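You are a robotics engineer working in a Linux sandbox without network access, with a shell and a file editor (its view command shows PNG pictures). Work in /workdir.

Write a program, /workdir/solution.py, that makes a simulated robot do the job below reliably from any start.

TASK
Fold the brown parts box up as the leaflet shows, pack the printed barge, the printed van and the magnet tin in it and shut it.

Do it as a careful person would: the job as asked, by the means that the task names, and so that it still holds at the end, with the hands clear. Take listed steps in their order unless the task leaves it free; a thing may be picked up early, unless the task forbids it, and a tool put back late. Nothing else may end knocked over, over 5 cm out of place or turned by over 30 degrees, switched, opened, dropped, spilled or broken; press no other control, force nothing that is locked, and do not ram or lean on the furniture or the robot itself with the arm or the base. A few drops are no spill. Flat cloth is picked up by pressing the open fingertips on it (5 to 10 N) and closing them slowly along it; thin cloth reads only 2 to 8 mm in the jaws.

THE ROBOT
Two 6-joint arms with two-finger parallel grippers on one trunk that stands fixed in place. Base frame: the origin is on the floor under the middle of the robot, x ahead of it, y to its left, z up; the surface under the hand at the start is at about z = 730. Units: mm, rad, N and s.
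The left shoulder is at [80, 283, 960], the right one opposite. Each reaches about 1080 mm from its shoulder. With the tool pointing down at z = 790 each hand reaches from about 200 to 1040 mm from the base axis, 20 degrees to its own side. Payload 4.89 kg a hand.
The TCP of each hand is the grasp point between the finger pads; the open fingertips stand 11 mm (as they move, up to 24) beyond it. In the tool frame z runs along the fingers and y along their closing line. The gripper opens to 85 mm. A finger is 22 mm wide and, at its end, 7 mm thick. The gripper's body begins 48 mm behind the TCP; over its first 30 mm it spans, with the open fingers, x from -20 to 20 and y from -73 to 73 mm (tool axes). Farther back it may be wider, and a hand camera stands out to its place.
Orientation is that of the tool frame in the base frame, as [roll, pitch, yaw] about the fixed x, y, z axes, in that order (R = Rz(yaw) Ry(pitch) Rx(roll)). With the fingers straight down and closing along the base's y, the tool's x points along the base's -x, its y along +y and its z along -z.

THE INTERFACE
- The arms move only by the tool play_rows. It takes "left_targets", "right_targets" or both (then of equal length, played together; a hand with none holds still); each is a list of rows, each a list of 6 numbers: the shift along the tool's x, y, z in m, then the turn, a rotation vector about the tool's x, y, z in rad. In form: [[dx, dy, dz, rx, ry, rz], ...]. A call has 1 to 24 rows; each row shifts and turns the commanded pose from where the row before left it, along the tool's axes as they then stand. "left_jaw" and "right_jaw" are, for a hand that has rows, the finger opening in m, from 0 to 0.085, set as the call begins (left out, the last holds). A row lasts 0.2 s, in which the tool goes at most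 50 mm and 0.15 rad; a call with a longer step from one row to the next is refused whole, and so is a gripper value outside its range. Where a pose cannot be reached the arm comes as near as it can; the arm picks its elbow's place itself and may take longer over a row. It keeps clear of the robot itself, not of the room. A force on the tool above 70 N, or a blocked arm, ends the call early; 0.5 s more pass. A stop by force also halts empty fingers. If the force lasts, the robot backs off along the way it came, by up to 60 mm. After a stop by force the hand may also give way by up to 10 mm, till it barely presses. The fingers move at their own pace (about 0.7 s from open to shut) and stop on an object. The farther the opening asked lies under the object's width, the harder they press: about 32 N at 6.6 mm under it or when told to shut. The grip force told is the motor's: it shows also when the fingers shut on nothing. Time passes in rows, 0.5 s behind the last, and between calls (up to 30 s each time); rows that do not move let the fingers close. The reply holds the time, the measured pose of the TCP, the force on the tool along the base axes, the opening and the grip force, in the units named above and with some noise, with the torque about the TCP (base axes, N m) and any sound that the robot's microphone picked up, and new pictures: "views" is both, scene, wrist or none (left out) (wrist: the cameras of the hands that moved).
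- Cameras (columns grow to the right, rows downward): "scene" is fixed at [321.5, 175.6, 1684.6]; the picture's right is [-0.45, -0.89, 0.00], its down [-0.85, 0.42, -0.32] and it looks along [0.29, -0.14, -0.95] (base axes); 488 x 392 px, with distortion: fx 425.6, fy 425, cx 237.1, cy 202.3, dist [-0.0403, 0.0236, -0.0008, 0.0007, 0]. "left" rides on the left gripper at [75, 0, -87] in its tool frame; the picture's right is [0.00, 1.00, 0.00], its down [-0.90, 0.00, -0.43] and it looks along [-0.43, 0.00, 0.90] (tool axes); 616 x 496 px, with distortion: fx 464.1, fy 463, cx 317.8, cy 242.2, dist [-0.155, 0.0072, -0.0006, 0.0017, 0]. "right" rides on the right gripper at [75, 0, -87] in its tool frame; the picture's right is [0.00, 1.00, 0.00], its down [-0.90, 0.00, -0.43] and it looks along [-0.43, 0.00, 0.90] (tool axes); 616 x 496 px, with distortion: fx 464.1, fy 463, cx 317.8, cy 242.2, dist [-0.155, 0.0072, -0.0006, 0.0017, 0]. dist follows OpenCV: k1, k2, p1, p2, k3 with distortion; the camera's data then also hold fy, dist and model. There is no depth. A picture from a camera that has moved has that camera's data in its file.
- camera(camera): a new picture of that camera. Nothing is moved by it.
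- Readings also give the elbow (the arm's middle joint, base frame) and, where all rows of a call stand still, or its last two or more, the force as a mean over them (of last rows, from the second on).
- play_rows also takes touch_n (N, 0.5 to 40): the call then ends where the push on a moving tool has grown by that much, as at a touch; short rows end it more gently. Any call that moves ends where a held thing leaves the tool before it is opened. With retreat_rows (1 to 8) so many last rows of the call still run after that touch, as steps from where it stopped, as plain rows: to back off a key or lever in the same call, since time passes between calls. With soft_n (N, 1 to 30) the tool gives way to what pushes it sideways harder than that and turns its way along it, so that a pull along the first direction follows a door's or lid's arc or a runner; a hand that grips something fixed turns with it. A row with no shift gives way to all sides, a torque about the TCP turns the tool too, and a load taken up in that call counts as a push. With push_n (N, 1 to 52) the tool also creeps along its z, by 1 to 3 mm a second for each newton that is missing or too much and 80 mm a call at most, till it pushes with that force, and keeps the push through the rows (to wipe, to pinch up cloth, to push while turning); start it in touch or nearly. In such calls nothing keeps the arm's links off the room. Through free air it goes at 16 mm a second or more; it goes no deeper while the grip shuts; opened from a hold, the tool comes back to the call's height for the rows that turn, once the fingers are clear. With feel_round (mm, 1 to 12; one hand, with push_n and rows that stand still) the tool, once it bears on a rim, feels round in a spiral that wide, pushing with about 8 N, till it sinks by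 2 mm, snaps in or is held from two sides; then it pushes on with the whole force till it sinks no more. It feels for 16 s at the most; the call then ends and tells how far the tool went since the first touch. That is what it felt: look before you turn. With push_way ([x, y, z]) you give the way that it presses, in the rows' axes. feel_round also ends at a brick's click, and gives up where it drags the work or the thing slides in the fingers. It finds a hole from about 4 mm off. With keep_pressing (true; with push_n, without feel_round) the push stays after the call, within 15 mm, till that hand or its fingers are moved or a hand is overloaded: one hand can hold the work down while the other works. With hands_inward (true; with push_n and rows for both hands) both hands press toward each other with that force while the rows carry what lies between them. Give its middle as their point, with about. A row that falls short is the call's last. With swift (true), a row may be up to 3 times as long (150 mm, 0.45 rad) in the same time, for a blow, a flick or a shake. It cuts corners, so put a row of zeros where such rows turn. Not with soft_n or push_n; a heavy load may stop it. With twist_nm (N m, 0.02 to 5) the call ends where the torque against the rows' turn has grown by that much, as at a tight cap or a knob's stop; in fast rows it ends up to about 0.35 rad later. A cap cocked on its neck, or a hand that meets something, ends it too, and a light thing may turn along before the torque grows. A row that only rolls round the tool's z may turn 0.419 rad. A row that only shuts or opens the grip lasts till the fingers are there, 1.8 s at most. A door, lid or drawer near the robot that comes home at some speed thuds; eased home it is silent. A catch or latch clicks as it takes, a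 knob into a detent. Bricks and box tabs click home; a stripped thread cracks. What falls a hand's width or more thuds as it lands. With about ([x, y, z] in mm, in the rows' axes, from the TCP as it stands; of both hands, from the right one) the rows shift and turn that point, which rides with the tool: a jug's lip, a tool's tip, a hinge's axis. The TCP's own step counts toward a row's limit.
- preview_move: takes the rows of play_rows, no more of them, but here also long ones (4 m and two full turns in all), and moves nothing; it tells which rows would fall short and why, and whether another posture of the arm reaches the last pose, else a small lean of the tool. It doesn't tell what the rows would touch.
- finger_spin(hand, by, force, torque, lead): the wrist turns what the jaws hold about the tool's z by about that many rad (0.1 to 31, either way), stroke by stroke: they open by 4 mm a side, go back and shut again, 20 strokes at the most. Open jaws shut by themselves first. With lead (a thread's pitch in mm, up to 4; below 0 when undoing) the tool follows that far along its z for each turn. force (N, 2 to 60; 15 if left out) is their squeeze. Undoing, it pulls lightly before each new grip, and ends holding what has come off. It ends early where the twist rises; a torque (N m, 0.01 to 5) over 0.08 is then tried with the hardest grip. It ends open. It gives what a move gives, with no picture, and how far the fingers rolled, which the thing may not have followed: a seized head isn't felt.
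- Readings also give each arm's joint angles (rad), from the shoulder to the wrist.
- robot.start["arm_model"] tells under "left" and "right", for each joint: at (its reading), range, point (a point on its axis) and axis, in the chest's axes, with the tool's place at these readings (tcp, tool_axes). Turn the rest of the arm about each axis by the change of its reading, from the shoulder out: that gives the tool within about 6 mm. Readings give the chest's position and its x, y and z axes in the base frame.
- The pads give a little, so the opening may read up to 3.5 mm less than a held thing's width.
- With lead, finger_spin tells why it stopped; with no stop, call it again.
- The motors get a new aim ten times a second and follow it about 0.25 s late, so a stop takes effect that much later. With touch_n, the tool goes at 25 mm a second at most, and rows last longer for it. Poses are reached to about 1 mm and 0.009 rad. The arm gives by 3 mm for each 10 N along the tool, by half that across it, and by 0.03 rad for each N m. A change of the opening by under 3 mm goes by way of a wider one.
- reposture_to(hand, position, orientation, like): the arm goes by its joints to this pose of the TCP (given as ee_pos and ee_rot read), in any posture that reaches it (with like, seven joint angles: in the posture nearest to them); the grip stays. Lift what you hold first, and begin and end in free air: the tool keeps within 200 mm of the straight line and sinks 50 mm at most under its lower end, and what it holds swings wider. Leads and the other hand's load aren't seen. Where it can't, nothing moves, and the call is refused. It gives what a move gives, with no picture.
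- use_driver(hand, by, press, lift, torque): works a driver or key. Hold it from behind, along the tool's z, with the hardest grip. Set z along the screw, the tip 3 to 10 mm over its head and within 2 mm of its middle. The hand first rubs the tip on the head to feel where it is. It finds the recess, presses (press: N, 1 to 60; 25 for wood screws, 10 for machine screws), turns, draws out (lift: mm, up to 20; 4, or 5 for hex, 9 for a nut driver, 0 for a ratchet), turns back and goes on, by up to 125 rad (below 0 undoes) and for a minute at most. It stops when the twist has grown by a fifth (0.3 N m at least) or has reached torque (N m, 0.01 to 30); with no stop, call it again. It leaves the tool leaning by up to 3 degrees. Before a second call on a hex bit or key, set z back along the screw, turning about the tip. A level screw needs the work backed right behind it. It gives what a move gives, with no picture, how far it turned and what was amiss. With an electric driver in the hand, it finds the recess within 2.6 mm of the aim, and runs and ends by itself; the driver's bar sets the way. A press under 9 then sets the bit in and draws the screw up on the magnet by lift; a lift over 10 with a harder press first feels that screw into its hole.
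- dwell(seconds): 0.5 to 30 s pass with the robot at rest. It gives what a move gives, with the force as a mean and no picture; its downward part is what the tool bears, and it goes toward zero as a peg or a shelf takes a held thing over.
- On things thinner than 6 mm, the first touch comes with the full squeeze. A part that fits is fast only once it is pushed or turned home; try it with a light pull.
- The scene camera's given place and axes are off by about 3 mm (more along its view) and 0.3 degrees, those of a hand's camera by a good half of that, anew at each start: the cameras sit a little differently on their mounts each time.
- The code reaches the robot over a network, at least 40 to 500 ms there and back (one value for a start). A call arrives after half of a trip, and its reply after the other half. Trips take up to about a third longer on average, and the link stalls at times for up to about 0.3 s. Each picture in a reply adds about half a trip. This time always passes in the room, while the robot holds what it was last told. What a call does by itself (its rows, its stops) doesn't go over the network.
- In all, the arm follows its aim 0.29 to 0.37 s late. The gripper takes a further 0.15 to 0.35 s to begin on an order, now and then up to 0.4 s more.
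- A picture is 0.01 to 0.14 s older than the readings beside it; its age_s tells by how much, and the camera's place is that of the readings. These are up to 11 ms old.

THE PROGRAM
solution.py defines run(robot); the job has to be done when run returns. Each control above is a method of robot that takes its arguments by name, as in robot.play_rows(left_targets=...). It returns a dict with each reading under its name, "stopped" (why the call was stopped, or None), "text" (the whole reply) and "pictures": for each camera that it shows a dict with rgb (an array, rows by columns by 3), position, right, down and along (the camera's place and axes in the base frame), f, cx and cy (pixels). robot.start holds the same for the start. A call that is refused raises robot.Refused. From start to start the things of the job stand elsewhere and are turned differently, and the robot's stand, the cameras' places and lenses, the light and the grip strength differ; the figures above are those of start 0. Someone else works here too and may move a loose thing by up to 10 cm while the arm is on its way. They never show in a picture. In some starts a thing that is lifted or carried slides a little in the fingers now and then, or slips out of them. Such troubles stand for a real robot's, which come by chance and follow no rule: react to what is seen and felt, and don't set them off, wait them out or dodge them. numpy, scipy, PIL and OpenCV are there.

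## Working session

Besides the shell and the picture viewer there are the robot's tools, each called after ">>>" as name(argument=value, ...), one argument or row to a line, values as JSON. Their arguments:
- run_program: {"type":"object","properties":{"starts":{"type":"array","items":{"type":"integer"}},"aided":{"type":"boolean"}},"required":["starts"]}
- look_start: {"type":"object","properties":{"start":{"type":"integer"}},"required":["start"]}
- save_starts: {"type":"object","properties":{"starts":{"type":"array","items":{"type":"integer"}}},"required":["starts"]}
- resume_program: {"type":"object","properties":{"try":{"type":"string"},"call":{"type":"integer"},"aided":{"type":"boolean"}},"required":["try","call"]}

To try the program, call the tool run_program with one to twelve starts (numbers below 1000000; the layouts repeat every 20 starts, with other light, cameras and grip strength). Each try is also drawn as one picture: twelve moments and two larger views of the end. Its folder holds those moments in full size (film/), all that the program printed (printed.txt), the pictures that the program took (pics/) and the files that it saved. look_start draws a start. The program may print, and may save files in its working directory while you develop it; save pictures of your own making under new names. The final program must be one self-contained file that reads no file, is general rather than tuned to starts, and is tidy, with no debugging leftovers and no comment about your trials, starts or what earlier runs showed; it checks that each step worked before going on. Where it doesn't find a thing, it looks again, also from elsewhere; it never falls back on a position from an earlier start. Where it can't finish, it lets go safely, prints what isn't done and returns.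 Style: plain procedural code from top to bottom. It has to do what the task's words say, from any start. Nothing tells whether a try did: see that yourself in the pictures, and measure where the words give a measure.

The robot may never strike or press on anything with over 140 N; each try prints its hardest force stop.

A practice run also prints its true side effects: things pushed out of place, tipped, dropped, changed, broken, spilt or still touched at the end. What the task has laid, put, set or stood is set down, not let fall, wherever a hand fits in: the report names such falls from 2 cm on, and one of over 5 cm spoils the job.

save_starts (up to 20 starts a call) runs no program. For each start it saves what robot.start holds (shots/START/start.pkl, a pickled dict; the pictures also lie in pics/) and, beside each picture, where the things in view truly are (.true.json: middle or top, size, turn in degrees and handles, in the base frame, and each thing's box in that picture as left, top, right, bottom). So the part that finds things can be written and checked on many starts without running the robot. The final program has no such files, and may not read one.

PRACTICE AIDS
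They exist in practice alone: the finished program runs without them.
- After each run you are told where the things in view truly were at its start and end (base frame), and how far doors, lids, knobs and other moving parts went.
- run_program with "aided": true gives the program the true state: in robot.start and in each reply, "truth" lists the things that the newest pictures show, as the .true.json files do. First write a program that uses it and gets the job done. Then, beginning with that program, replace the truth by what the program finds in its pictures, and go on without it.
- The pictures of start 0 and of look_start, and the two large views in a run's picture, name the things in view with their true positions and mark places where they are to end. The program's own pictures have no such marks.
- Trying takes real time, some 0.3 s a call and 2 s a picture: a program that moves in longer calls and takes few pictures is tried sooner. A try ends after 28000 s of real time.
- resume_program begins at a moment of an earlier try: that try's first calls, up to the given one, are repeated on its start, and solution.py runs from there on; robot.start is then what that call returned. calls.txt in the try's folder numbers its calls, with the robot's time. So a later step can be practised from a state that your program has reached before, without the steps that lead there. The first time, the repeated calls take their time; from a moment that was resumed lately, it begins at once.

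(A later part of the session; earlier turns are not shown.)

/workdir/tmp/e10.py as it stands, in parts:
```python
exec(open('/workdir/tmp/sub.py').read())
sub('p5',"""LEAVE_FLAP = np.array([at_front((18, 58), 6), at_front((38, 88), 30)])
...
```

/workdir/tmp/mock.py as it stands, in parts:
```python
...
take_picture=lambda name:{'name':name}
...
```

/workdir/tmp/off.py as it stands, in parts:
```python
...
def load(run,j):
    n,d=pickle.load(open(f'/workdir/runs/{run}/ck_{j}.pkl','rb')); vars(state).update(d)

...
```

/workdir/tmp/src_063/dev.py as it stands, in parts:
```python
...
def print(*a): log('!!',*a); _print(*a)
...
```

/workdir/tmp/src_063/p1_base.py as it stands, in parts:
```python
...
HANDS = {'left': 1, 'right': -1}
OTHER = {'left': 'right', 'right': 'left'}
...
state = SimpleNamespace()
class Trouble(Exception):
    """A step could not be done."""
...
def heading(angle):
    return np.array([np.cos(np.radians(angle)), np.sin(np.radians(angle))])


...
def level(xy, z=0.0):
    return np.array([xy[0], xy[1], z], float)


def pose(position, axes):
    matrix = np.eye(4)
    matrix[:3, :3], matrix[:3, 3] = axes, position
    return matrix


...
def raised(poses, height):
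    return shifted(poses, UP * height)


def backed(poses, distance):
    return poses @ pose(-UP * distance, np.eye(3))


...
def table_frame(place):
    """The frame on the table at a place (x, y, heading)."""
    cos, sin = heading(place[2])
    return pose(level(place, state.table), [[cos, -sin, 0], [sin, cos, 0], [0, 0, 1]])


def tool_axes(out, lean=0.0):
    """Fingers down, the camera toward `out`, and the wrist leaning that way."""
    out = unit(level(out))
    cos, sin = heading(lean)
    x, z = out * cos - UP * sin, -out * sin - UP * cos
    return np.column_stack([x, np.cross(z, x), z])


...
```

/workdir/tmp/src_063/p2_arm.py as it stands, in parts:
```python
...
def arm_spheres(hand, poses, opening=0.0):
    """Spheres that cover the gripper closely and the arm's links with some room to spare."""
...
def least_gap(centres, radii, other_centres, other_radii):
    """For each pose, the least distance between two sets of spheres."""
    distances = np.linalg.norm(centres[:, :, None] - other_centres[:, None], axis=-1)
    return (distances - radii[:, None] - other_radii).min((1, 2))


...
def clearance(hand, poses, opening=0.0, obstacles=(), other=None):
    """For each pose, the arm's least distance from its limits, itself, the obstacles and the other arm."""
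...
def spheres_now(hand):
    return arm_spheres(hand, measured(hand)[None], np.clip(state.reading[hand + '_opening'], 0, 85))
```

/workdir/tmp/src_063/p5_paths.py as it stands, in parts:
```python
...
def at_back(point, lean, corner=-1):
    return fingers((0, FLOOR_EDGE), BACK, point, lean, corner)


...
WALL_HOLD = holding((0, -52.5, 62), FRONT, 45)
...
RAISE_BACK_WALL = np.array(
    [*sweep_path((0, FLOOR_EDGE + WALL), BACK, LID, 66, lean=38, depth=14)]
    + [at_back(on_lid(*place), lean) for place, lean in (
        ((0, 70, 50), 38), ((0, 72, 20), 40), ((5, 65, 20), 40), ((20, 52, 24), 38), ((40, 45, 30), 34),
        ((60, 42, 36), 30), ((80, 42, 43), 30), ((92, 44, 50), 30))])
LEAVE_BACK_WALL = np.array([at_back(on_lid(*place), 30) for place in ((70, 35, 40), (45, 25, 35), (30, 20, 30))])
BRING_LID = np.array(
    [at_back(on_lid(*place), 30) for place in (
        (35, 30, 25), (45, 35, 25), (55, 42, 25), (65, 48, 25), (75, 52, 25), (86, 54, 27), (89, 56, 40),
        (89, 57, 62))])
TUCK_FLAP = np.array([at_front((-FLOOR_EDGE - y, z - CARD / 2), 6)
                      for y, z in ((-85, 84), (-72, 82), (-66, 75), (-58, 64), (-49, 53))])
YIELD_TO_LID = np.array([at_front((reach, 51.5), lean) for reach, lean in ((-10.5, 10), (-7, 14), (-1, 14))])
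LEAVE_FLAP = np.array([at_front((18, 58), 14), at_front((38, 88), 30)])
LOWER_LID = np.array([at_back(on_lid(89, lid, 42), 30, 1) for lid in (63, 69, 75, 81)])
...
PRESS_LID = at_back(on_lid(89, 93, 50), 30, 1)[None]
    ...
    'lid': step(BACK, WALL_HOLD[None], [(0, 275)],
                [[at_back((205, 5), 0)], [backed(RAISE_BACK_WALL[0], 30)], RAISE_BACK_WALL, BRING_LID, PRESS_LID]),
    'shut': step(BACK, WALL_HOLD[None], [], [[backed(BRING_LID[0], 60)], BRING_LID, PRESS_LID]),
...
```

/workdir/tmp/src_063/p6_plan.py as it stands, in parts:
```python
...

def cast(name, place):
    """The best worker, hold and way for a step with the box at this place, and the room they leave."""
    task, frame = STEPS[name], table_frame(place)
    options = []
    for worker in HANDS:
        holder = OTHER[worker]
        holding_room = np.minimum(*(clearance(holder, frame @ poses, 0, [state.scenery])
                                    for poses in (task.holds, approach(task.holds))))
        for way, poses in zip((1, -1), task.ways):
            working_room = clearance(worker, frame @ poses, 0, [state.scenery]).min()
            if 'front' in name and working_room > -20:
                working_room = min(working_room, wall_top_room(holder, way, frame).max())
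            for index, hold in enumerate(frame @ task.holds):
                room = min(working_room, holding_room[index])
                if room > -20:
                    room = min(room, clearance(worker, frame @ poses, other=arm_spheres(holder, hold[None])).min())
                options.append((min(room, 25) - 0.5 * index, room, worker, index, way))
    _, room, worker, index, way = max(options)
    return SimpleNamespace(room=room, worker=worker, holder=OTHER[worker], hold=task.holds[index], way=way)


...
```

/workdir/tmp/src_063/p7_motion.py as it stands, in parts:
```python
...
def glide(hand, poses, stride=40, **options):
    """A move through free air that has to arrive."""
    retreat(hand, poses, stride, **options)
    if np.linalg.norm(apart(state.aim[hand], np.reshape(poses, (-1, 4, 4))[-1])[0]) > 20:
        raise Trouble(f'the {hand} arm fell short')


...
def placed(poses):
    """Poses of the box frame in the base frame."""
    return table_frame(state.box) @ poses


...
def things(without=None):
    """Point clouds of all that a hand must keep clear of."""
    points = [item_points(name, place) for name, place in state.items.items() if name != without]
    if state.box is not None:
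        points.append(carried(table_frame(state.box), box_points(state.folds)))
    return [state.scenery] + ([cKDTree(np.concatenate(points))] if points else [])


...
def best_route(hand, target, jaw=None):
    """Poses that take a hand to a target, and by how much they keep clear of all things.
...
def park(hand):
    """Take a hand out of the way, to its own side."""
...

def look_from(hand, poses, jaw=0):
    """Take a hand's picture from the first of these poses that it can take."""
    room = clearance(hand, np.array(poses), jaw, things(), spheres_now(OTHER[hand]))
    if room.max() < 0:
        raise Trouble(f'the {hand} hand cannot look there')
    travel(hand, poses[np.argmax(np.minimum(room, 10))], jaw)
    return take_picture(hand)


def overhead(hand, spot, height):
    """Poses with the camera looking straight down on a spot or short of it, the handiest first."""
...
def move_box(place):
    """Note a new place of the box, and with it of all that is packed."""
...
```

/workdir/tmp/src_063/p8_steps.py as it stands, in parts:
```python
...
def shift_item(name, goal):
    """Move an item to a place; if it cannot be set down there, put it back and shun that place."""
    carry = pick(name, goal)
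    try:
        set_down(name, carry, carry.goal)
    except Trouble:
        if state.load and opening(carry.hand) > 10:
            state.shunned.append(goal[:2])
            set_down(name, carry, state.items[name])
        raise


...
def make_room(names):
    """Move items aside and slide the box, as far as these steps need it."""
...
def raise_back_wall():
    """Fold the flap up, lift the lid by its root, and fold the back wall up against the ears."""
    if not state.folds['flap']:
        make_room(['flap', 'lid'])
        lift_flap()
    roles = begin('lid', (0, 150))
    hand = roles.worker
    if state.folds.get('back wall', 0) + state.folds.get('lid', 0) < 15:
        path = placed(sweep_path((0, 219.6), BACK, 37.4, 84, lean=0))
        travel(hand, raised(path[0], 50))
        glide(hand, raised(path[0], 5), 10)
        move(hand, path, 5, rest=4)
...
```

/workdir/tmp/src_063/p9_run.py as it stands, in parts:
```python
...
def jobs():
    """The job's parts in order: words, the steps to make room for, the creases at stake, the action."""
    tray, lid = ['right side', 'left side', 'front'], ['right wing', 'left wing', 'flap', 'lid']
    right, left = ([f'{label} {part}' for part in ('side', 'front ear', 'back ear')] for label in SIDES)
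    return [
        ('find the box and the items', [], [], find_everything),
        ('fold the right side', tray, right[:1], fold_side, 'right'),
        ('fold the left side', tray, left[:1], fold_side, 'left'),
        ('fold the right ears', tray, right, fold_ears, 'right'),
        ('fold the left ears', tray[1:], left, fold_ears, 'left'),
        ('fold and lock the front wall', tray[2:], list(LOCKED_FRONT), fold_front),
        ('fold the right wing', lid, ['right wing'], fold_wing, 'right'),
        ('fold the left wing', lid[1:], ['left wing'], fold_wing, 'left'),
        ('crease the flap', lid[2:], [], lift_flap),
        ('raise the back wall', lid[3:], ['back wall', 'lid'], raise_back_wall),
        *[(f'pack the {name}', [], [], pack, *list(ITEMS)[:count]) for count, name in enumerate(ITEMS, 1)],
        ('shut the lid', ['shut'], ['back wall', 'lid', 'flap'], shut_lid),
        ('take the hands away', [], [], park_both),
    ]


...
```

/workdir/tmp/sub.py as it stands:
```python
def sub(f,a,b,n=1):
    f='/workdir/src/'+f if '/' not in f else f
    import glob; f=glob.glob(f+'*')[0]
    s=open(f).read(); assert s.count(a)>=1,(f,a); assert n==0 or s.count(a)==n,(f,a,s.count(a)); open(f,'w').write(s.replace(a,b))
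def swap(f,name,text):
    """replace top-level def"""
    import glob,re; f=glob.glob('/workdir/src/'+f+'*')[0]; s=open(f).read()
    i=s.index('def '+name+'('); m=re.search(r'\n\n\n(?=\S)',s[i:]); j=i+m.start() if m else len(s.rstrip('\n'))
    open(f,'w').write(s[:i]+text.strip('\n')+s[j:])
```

View /workdir/runs/063_start172/film.png

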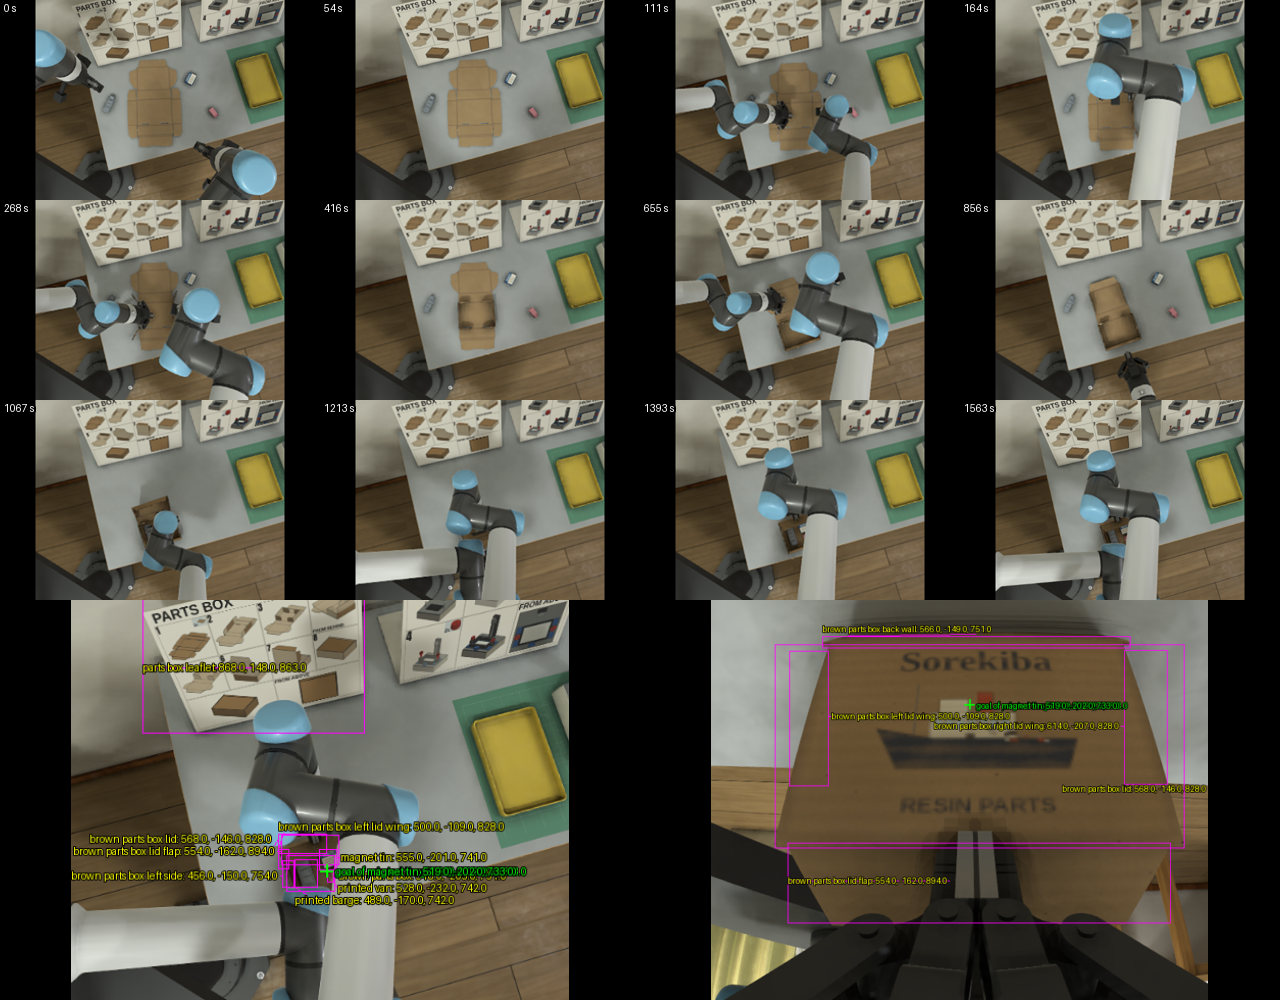

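View /workdir/runs/063_start175/film.png

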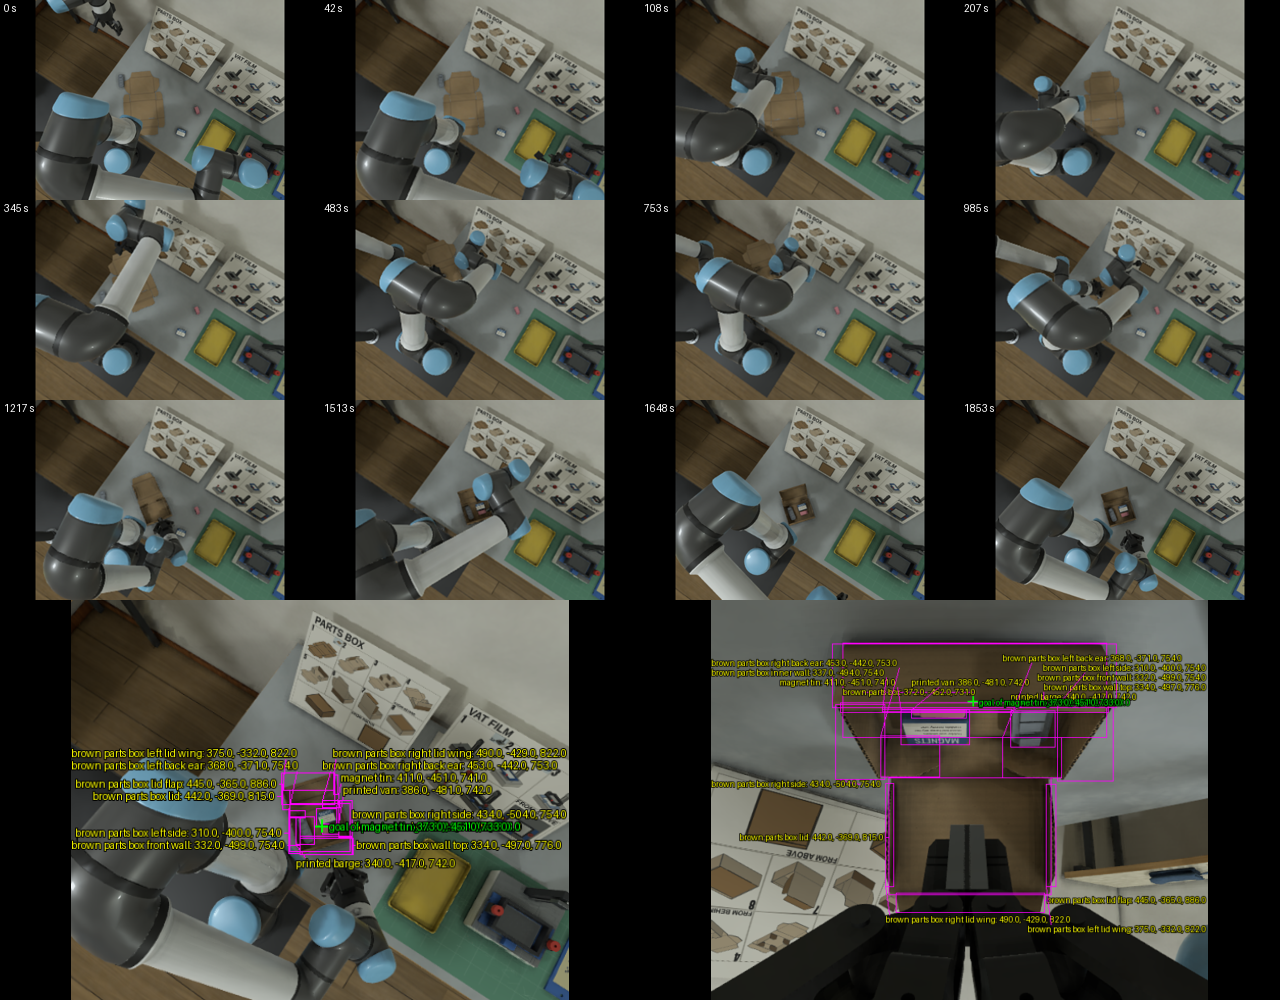

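```bash
cd /workdir && ls runs/056_start72/ck_j12.pkl runs/059_start155/ck_j12.pkl; cat > tmp/f3.py <<'EOF'
exec(open('/workdir/tmp/off.py').read())
state.robot=SimpleNamespace(preview_move=lambda **k:{"text":""},Refused=KeyError)
def fake(aims,op):
    state.reading={}
    for h,P in aims.items():
        state.aim[h]=P; state.reading[h+'_ee_pos']=P[:3,3]; state.reading[h+'_ee_rot']=Rotation.from_matrix(P[:3,:3]).as_euler('xyz'); state.reading[h+'_opening']=op
def parkpose(hand):
    for x, y in ((310, 480), (230, 660), (110, 780)):
        spot = np.array([x, y * HANDS[hand]])
        if np.linalg.norm(spot - state.box[:2]) > 430: break
    return pose(level(spot, state.table + 320), tool_axes((60, 420 * HANDS[hand]) - spot))
for run,box in (('056_start72',(519,-202,-41)),('056_start72',None),('059_start155',(373,-451,-40)),('059_start155',(373,-441,-42)),('059_start155',None)):
    load(run,'j12'); state.robot=SimpleNamespace(preview_move=lambda **k:{"text":""},Refused=KeyError)
    if box: move_box(np.array(box,float))
    r=cast('shut',state.box); print('==',run,state.box,'shut',r.worker,round(r.room,1),'lid',cast('lid',state.box).worker,round(cast('lid',state.box).room,1))
    for back in HANDS:
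        front=OTHER[back]
        F=placed(np.concatenate([TUCK_FLAP,YIELD_TO_LID,LEAVE_FLAP])); Bk=placed(np.array([BRING_LID[-1],LOWER_LID[-1],PRESS_LID[-1]]))
        print(back,'back own',clearance(back,placed(np.concatenate([[backed(BRING_LID[0],60)],BRING_LID,PRESS_LID])),0,[state.scenery]).round(),'front own',clearance(front,F,0,[state.scenery]).round())
        print('    vs hold',clearance(back,Bk,other=arm_spheres(front,placed(WALL_HOLD)[None])).round())
        for b in Bk: print('    gap',least_gap(*arm_spheres(front,F)[:2],*arm_spheres(back,b[None])[:2]).round())
    back,front=r.worker,r.holder
    fake({back:parkpose(back),front:raised(placed(WALL_HOLD),-12)},0)
    name='shut'; focus=np.array((0,20)); out=90
    views = [placed(pose(level(focus + further * heading(out), height), tool_axes(heading(out + turn))))
             for turns in ((0, 30, -30, 60, -60), (90, -90))
             for height, further, turn in product((230, 170, 120), (0, 35, 70, -35), turns)]
    room = clearance(back, np.array(views), 0, things(), spheres_now(front)); v=views[np.argmax(np.minimum(room,10))]
    print('view',room.max().round(),(np.linalg.inv(table_frame(state.box))@v)[:3,3],'to view',best_route(back,v).margin)
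    fake({back:v,front:raised(placed(WALL_HOLD),-12)},0)
    print('to start',best_route(back,backed(placed(BRING_LID[0]),60)).margin)
EOF
python3 tmp/f3.py; tail -62 runs/063_start175/calls.txt | tr '\n' ';'; ls runs/063_start175/pics/*.png | tail -32 | sed 's/.*\///' | tr '\n' ' '
```

```text
runs/056_start72/ck_j12.pkl
runs/059_start155/ck_j12.pkl
== 056_start72 [ 519. -202.  -41.] shut right 15.6 lid left -4.2
left back own [80. 80. 80. 80. 80. 80. 80. 80. 80. 80.] front own [80. 80. 80. 80. 80. 80. 80. 80. 80. 27.]
    vs hold [63. 53. 44.]
    gap [ 71.  58.  52.  45.  39.  49.  61.  67.  84. 114.]
    gap [ 65.  52.  45.  36.  27.  38.  50.  56.  75. 108.]
    gap [ 58.  45.  38.  27.  18.  28.  41.  47.  66. 101.]
right back own [57. 60. 62. 63. 65. 67. 69. 71. 74. 77.] front own [80. 80. 80. 80. 80. 80. 80. 80. 80. 44.]
    vs hold [37. 24. 16.]
    gap [-68. -74. -73. -66. -56. -55. -45. -42. -35.   4.]
    gap [-74. -80. -81. -77. -67. -70. -63. -59. -50.  -6.]
    gap [-76. -78. -80. -77. -72. -78. -74. -71. -61. -11.]
view 39.0 [  0.  20. 230.] to view 2.0
to start 2.2703334070537124
== 056_start72 [ 541.9 -191.6  317.8] shut right 24.9 lid left 10.9
left back own [80. 80. 80. 80. 80. 80. 80. 80. 80. 80.] front own [80. 80. 80. 80. 80. 80. 80. 80. 80. 49.]
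    vs hold [63. 53. 44.]
    gap [ 71.  58.  52.  45.  39.  49.  61.  67.  84. 114.]
    gap [ 65.  52.  45.  36.  27.  38.  50.  56.  75. 108.]
    gap [ 58.  45.  38.  27.  18.  28.  41.  47.  66. 101.]
right back own [54. 57. 58. 60. 62. 63. 65. 67. 70. 73.] front own [80. 80. 80. 80. 80. 80. 80. 80. 80. 50.]
    vs hold [47. 35. 25.]
    gap [-60. -64. -63. -58. -49. -47. -39. -36. -29.  11.]
    gap [-66. -70. -70. -67. -60. -62. -55. -52. -44.   1.]
    gap [-68. -69. -71. -69. -64. -68. -65. -63. -54.  -3.]
view 46.0 [  0.  20. 230.] to view 2.8488359004074937
to start 2.7710950338510543
== 059_start155 [ 373. -451.  -40.] shut left 9.7 lid left 9.7
left back own [80. 80. 79. 74. 70. 66. 61. 56. 48. 44.] front own [18. 19. 16. 11.  7.  1. -4. -4. -2. 26.]
    vs hold [48. 47. 44.]
    gap [ 71.  58.  52.  45.  39.  49.  61.  67.  84. 100.]
    gap [ 65.  52.  45.  36.  27.  38.  50.  56.  75. 103.]
    gap [ 58.  45.  38.  27.  18.  28.  41.  47.  66. 100.]
right back own [80. 80. 80. 80. 80. 80. 80. 80. 80. 80.] front own [ -92.  -84.  -80.  -74.  -68.  -80.  -93.  -96. -108. -170.]
    vs hold [-39. -54. -64.]
    gap [-84. -88. -91. -86. -76. -80. -83. -85. -86. -56.]
    gap [ -75.  -84.  -92. -101.  -89.  -92.  -88.  -92.  -91.  -58.]
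    gap [ -78.  -76.  -83.  -89.  -88. -100.  -91.  -89.  -84.  -66.]
view 5.0 [  0.  90. 170.] to view -13.921199155298382
to start 0.48979318534815874
== 059_start155 [ 373. -441.  -42.] shut left -7.5 lid left -7.5
left back own [80. 80. 79. 75. 71. 68. 64. 59. 52. 48.] front own [ 11.  12.   9.   4.   1.  -7. -13. -14. -12.  12.]
    vs hold [52. 51. 44.]
    gap [ 71.  58.  52.  45.  39.  49.  61.  67.  84. 105.]
    gap [ 65.  52.  45.  36.  27.  38.  50.  56.  75. 104.]
    gap [ 58.  45.  38.  27.  18.  28.  41.  47.  66. 100.]
right back own [80. 80. 80. 80. 80. 80. 80. 80. 80. 80.] front own [ -79.  -71.  -67.  -61.  -55.  -67.  -79.  -82.  -94. -154.]
    vs hold [-37. -54. -67.]
    gap [-82. -86. -88. -88. -79. -77. -78. -80. -90. -55.]
    gap [-77. -85. -93. -96. -91. -89. -84. -90. -94. -59.]
    gap [-74. -79. -85. -89. -95. -98. -85. -82. -90. -61.]
view 8.0 [ -0.  90. 170.] to view -10.04471995200474
to start 1.385346128075799
== 059_start155 [ 386.  -408.4  327.1] shut left 13.3 lid left 13.3
left back own [80. 80. 80. 80. 80. 80. 80. 80. 80. 80.] front own [26. 27. 25. 20. 17. 11.  5.  4.  6. 29.]
    vs hold [63. 53. 44.]
    gap [ 71.  58.  52.  45.  39.  49.  61.  67.  84. 112.]
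    gap [ 65.  52.  45.  36.  27.  38.  50.  56.  75. 108.]
    gap [ 58.  45.  38.  27.  18.  28.  41.  47.  66. 101.]
right back own [80. 80. 80. 80. 80. 80. 80. 80. 80. 80.] front own [ -66.  -58.  -53.  -46.  -39.  -52.  -67.  -71.  -85. -154.]
    vs hold [-39. -55. -66.]
    gap [-89. -90. -92. -85. -73. -86. -81. -80. -88. -57.]
    gap [-79. -75. -79. -81. -81. -90. -96. -93. -92. -72.]
    gap [-83. -75. -71. -74. -79. -80. -93. -92. -93. -81.]
view 31.0 [  0.  55. 230.] to view 1.0332650717383558
to start 2.0
621 1680.6 s preview_move;622 1686.3 s play_rows;623 1689.0 s play_rows;624 1689.2 s camera;625 1690.6 s preview_move;626 1695.1 s play_rows;627 1695.3 s camera;628 1701.6 s preview_move;629 1707.3 s play_rows;630 1711.2 s play_rows;631 1714.6 s play_rows;632 1716.2 s play_rows;633 1716.5 s preview_move;634 1716.9 s preview_move;635 1717.1 s preview_move;636 1717.3 s preview_move;637 1723.4 s play_rows;638 1727.3 s play_rows;639 1727.5 s camera;640 1731.0 s preview_move;641 1733.1 s play_rows;642 1733.3 s camera;643 1737.1 s preview_move;644 1737.3 s preview_move;645 1743.2 s play_rows;646 1744.7 s play_rows;647 1747.4 s play_rows;648 1753.2 s play_rows;649 1754.7 s play_rows;650 1756.4 s play_rows;651 1758.5 s play_rows;652 1761.2 s play_rows;653 1765.8 s play_rows;654 1768.7 s play_rows;655 1771.8 s play_rows;656 1774.7 s play_rows;657 1776.7 s play_rows;658 1780.3 s dwell;659 1782.1 s play_rows;660 1784.6 s play_rows;661 1784.8 s preview_move;662 1790.5 s play_rows;663 1794.2 s play_rows;664 1794.5 s preview_move;665 1800.2 s play_rows;666 1806.0 s play_rows;667 1808.7 s play_rows;668 1809.0 s camera;669 1810.0 s preview_move;670 1815.7 s play_rows;671 1818.4 s play_rows;672 1818.6 s camera;673 1820.1 s preview_move;674 1824.6 s play_rows;675 1824.8 s camera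;676 1833.1 s preview_move;677 1838.8 s play_rows;678 1842.7 s play_rows;679 1846.1 s play_rows;680 1847.6 s play_rows;681 1849.3 s play_rows;682 1852.7 s play_rows;376_right.png 391_right.png 403_right.png 432_right.png 441_left.png 467_right.png 477_left.png 496_right.png 506_left.png 533_right.png 536_right.png 551_right.png 558_left.png 561_left.png 586_right.png 590_right.png 602_right.png 614_right.png 625_right.png 636_scene.png 639_right.png 650_scene.png 653_right.png 664_scene.png 667_right.png 678_scene.png 681_right.png 693_left.png 696_left.png 723_right.png 727_scene.png 730_right.png 
```

```bash
cd /workdir && cat > tmp/e11.py <<'EOF'
exec(open('/workdir/tmp/sub.py').read())
sub('p5',"""                [[at_back((205, 5), 0)], [backed(RAISE_BACK_WALL[0], 30)], RAISE_BACK_WALL, BRING_LID, PRESS_LID]),""",
"""                [[at_back((205, 5), 0)], [backed(RAISE_BACK_WALL[0], 30)], RAISE_BACK_WALL, LEAVE_BACK_WALL]),""")
sub('p6','''def cast(name, place):''','''def shutting_room(front, frame):
    """The room for one hand to tuck the flap in, and for the other, which holds the lid, to look into the box."""
    back, tucks = OTHER[front], frame @ np.concatenate([TUCK_FLAP, YIELD_TO_LID, LEAVE_FLAP])
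    views = [pose((0, y, 230), tool_axes(heading(angle))) for y, angle in product((20, 55), (60, 90, 120))]
    holder = arm_spheres(front, (frame @ WALL_HOLD)[None])
    return min(clearance(back, frame @ views, 0, [state.scenery], holder).max(),
               *(clearance(front, tucks, 0, [state.scenery], arm_spheres(back, on_the_lid[None])).min()
                 for on_the_lid in frame @ LOWER_LID[[0, -1]]))


def cast(name, place):''')
sub('p6',"""            for index, hold in enumerate(frame @ task.holds):""","""            if name == 'shut':
                working_room = min(working_room, shutting_room(holder, frame))
            for index, hold in enumerate(frame @ task.holds):""")
swap('p7','look_from','''def look_from(hand, poses, jaw=0):
    """Take a hand's picture from the first of these poses that has room and a free way to it."""
    room = clearance(hand, np.array(poses), jaw, things(), spheres_now(OTHER[hand]))
    for index in np.argsort(-np.minimum(room, 10), kind='stable')[:min(6, np.sum(room >= 0))]:
        route = best_route(hand, poses[index], jaw)
        if route.free:
            glide(hand, route.path, jaw=jaw)
            return take_picture(hand)
    raise Trouble(f'the {hand} hand cannot look there')
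''')
sub('p8',"make_room(['flap', 'lid'])","make_room(['flap', 'lid', 'shut'])")
sub('p9',"['right wing', 'left wing', 'flap', 'lid']","['right wing', 'left wing', 'flap', 'lid', 'shut']")
sub('p9',"('shut the lid', ['shut'],","('shut the lid', lid[4:],")
sub('p9',"""    except Trouble:
        print('Not done""","""    except Trouble:
        for hand in HANDS:
            with suppress(Trouble):
                park(hand)
        print('Not done""")
EOF
python3 tmp/e11.py; nproc; python3 tmp/f3.py | grep "==\|view"; cat > tmp/mock4.sh <<'EOF'
cd /workdir; for k in 0 1 2 3; do OMP_NUM_THREADS=1 python3 tmp/mock.py "range($k,20,4)" > tmp/m$k.txt 2>&1 & done; wait; cat tmp/m[0-3].txt | grep -v "^{" | sort -n | cut -c1-260
EOF
time sh tmp/mock4.sh
```

```text
2
== 056_start72 [ 519. -202.  -41.] shut left -4.2 lid left -4.2
view 78.0 [  0.  20. 230.] to view 40.55068396237455
== 056_start72 [ 541.9 -191.6  317.8] shut left 17.2 lid left 10.9
view 78.0 [  0.  20. 230.] to view 43.919376876821076
== 059_start155 [ 373. -451.  -40.] shut left -25.3 lid left 9.7
view 5.0 [  0.  90. 170.] to view -13.921199155298382
== 059_start155 [ 373. -441.  -42.] shut left -18.1 lid left -7.5
view 8.0 [ -0.  90. 170.] to view -10.04471995200474
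== 059_start155 [ 386.  -408.4  327.1] shut left 4.1 lid left 13.3
view 31.0 [  0.  55. 230.] to view 1.0332650717383558
0 ok 1064s 346 calls ['barge[-105.  -90.]', 'slide[ 0.  0. 20.]'] {} 87s
1 ok 977s 323 calls ['slide[-75. -45.   0.]'] {'pin<press_wall_top': (-4, 'l arm 5 at [465.   5. 817.] None')} 42s
2 ok 1035s 334 calls ['slide[-105.   90.  -40.]', 'slide[-15. -15.   0.]'] {'pin<press_wall_top': (-4, 'l arm 5 at [389.  83. 817.] None')} 77s
3 ok 1066s 348 calls ['slide[-60. -75.   0.]', 'slide[-15. 105.  40.]'] {'pin<press_wall_top': (-4, 'r arm 5 at [619. 111. 817.] None')} 83s
4 ok 1025s 333 calls ['slide[45. 60.  0.]', 'slide[-75. -45.   0.]'] {'pin<press_wall_top': (-4, 'l arm 5 at [530. -97. 817.] tin')} 54s
5 ok 1022s 330 calls ['slide[-60.   0.   0.]'] {'pin<press_wall_top': (-4, 'l arm 5 at [524. 127. 817.] tin')} 49s
6 ok 964s 320 calls [] {'retreat<withdraw': (-14, 'r reach spin138 at [775.  48. 909.] tin'), 'retreat<look_from': (-12, 'r reach spin133 at [697.  24. 975.] tin')} 47s
7 ok 1019s 335 calls ['slide[30. 15. 20.]', 'slide[-30.   0.   0.]'] {'pin<press_wall_top': (-4, 'l arm 5 at [470. -10. 817.] tin')} 52s
8 ok 993s 327 calls ['slide[-15.  30.   0.]', 'slide[-45. -30.   0.]'] {'pin<press_wall_top': (-4, 'l arm 5 at [517. -36. 817.] tin')} 51s
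9 ok 1023s 335 calls ['slide[-75. -15.   0.]', 'slide[15. 30.  0.]'] {'pin<press_wall_top': (-4, 'r arm 5 at [748.  70. 817.] tin')} 55s
10 ok 1038s 335 calls ['slide[ 15. -90.   0.]'] {} 66s
11 ok 1063s 343 calls ['slide[  0. -45.   0.]', 'slide[-75.   0.   0.]', 'tin[-30.   0.]'] {'pin<press_wall_top': (-4, 'l arm 5 at [550.  77. 817.] tin')} 72s
12 ok 1042s 339 calls ['slide[-15. -15.   0.]', 'slide[-45. -45.  20.]'] {'pin<press_wall_top': (-4, 'l arm 5 at [493. -96. 817.] tin')} 70s
13 ok 1080s 350 calls ['slide[  0. -15.  20.]', 'slide[-30.   0.   0.]', 'barge[-60.  15.]'] {} 88s
14 ok 1065s 349 calls ['slide[-15. -15.   0.]', 'slide[-105.  -30.   20.]', 'van[-90. -30.]'] {'pin<press_wall_top': (-4, 'l arm 5 at [621. -14. 817.] tin')} 112s
15 ok 1146s 365 calls ['slide[120. 195.  20.]', 'barge[ 150. -330.]', 'slide[ -75. -255.    0.]'] {'pin<press_wall_top': (-4, 'l arm 5 at [ 363. -167.  817.] barge')} 218s
16 ok 1088s 354 calls ['slide[-30. 105. -20.]', 'barge[120. 135.]', 'slide[-45. -30.   0.]', 'van[-15. -15.]'] {'pin<press_wall_top': (-4, 'l arm 5 at [492.  63. 817.] barge')} 176s
17 ok 1044s 342 calls ['slide[30. 45.  0.]', 'van[ 45. -15.]', 'slide[-60. -60.   0.]'] {'pin<press_wall_top': (-4, 'l arm 5 at [491.  12. 817.] van')} 177s
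18 ok 1048s 343 calls ['slide[  0. 105.  40.]', 'tin[-75.   0.]'] {'pin<press_wall_top': (-4, 'r arm 5 at [690.  21. 817.] tin')} 90s
19 ok 1073s 346 calls ['slide[-90.  15.   0.]', 'barge[ 465. -210.]'] {'pin<press_wall_top': (-4, 'l arm 9 at [726.  65. 817.] barge')} 77s
real	8m23.011s
user	11m13.985s
sys	0m2.239s
```

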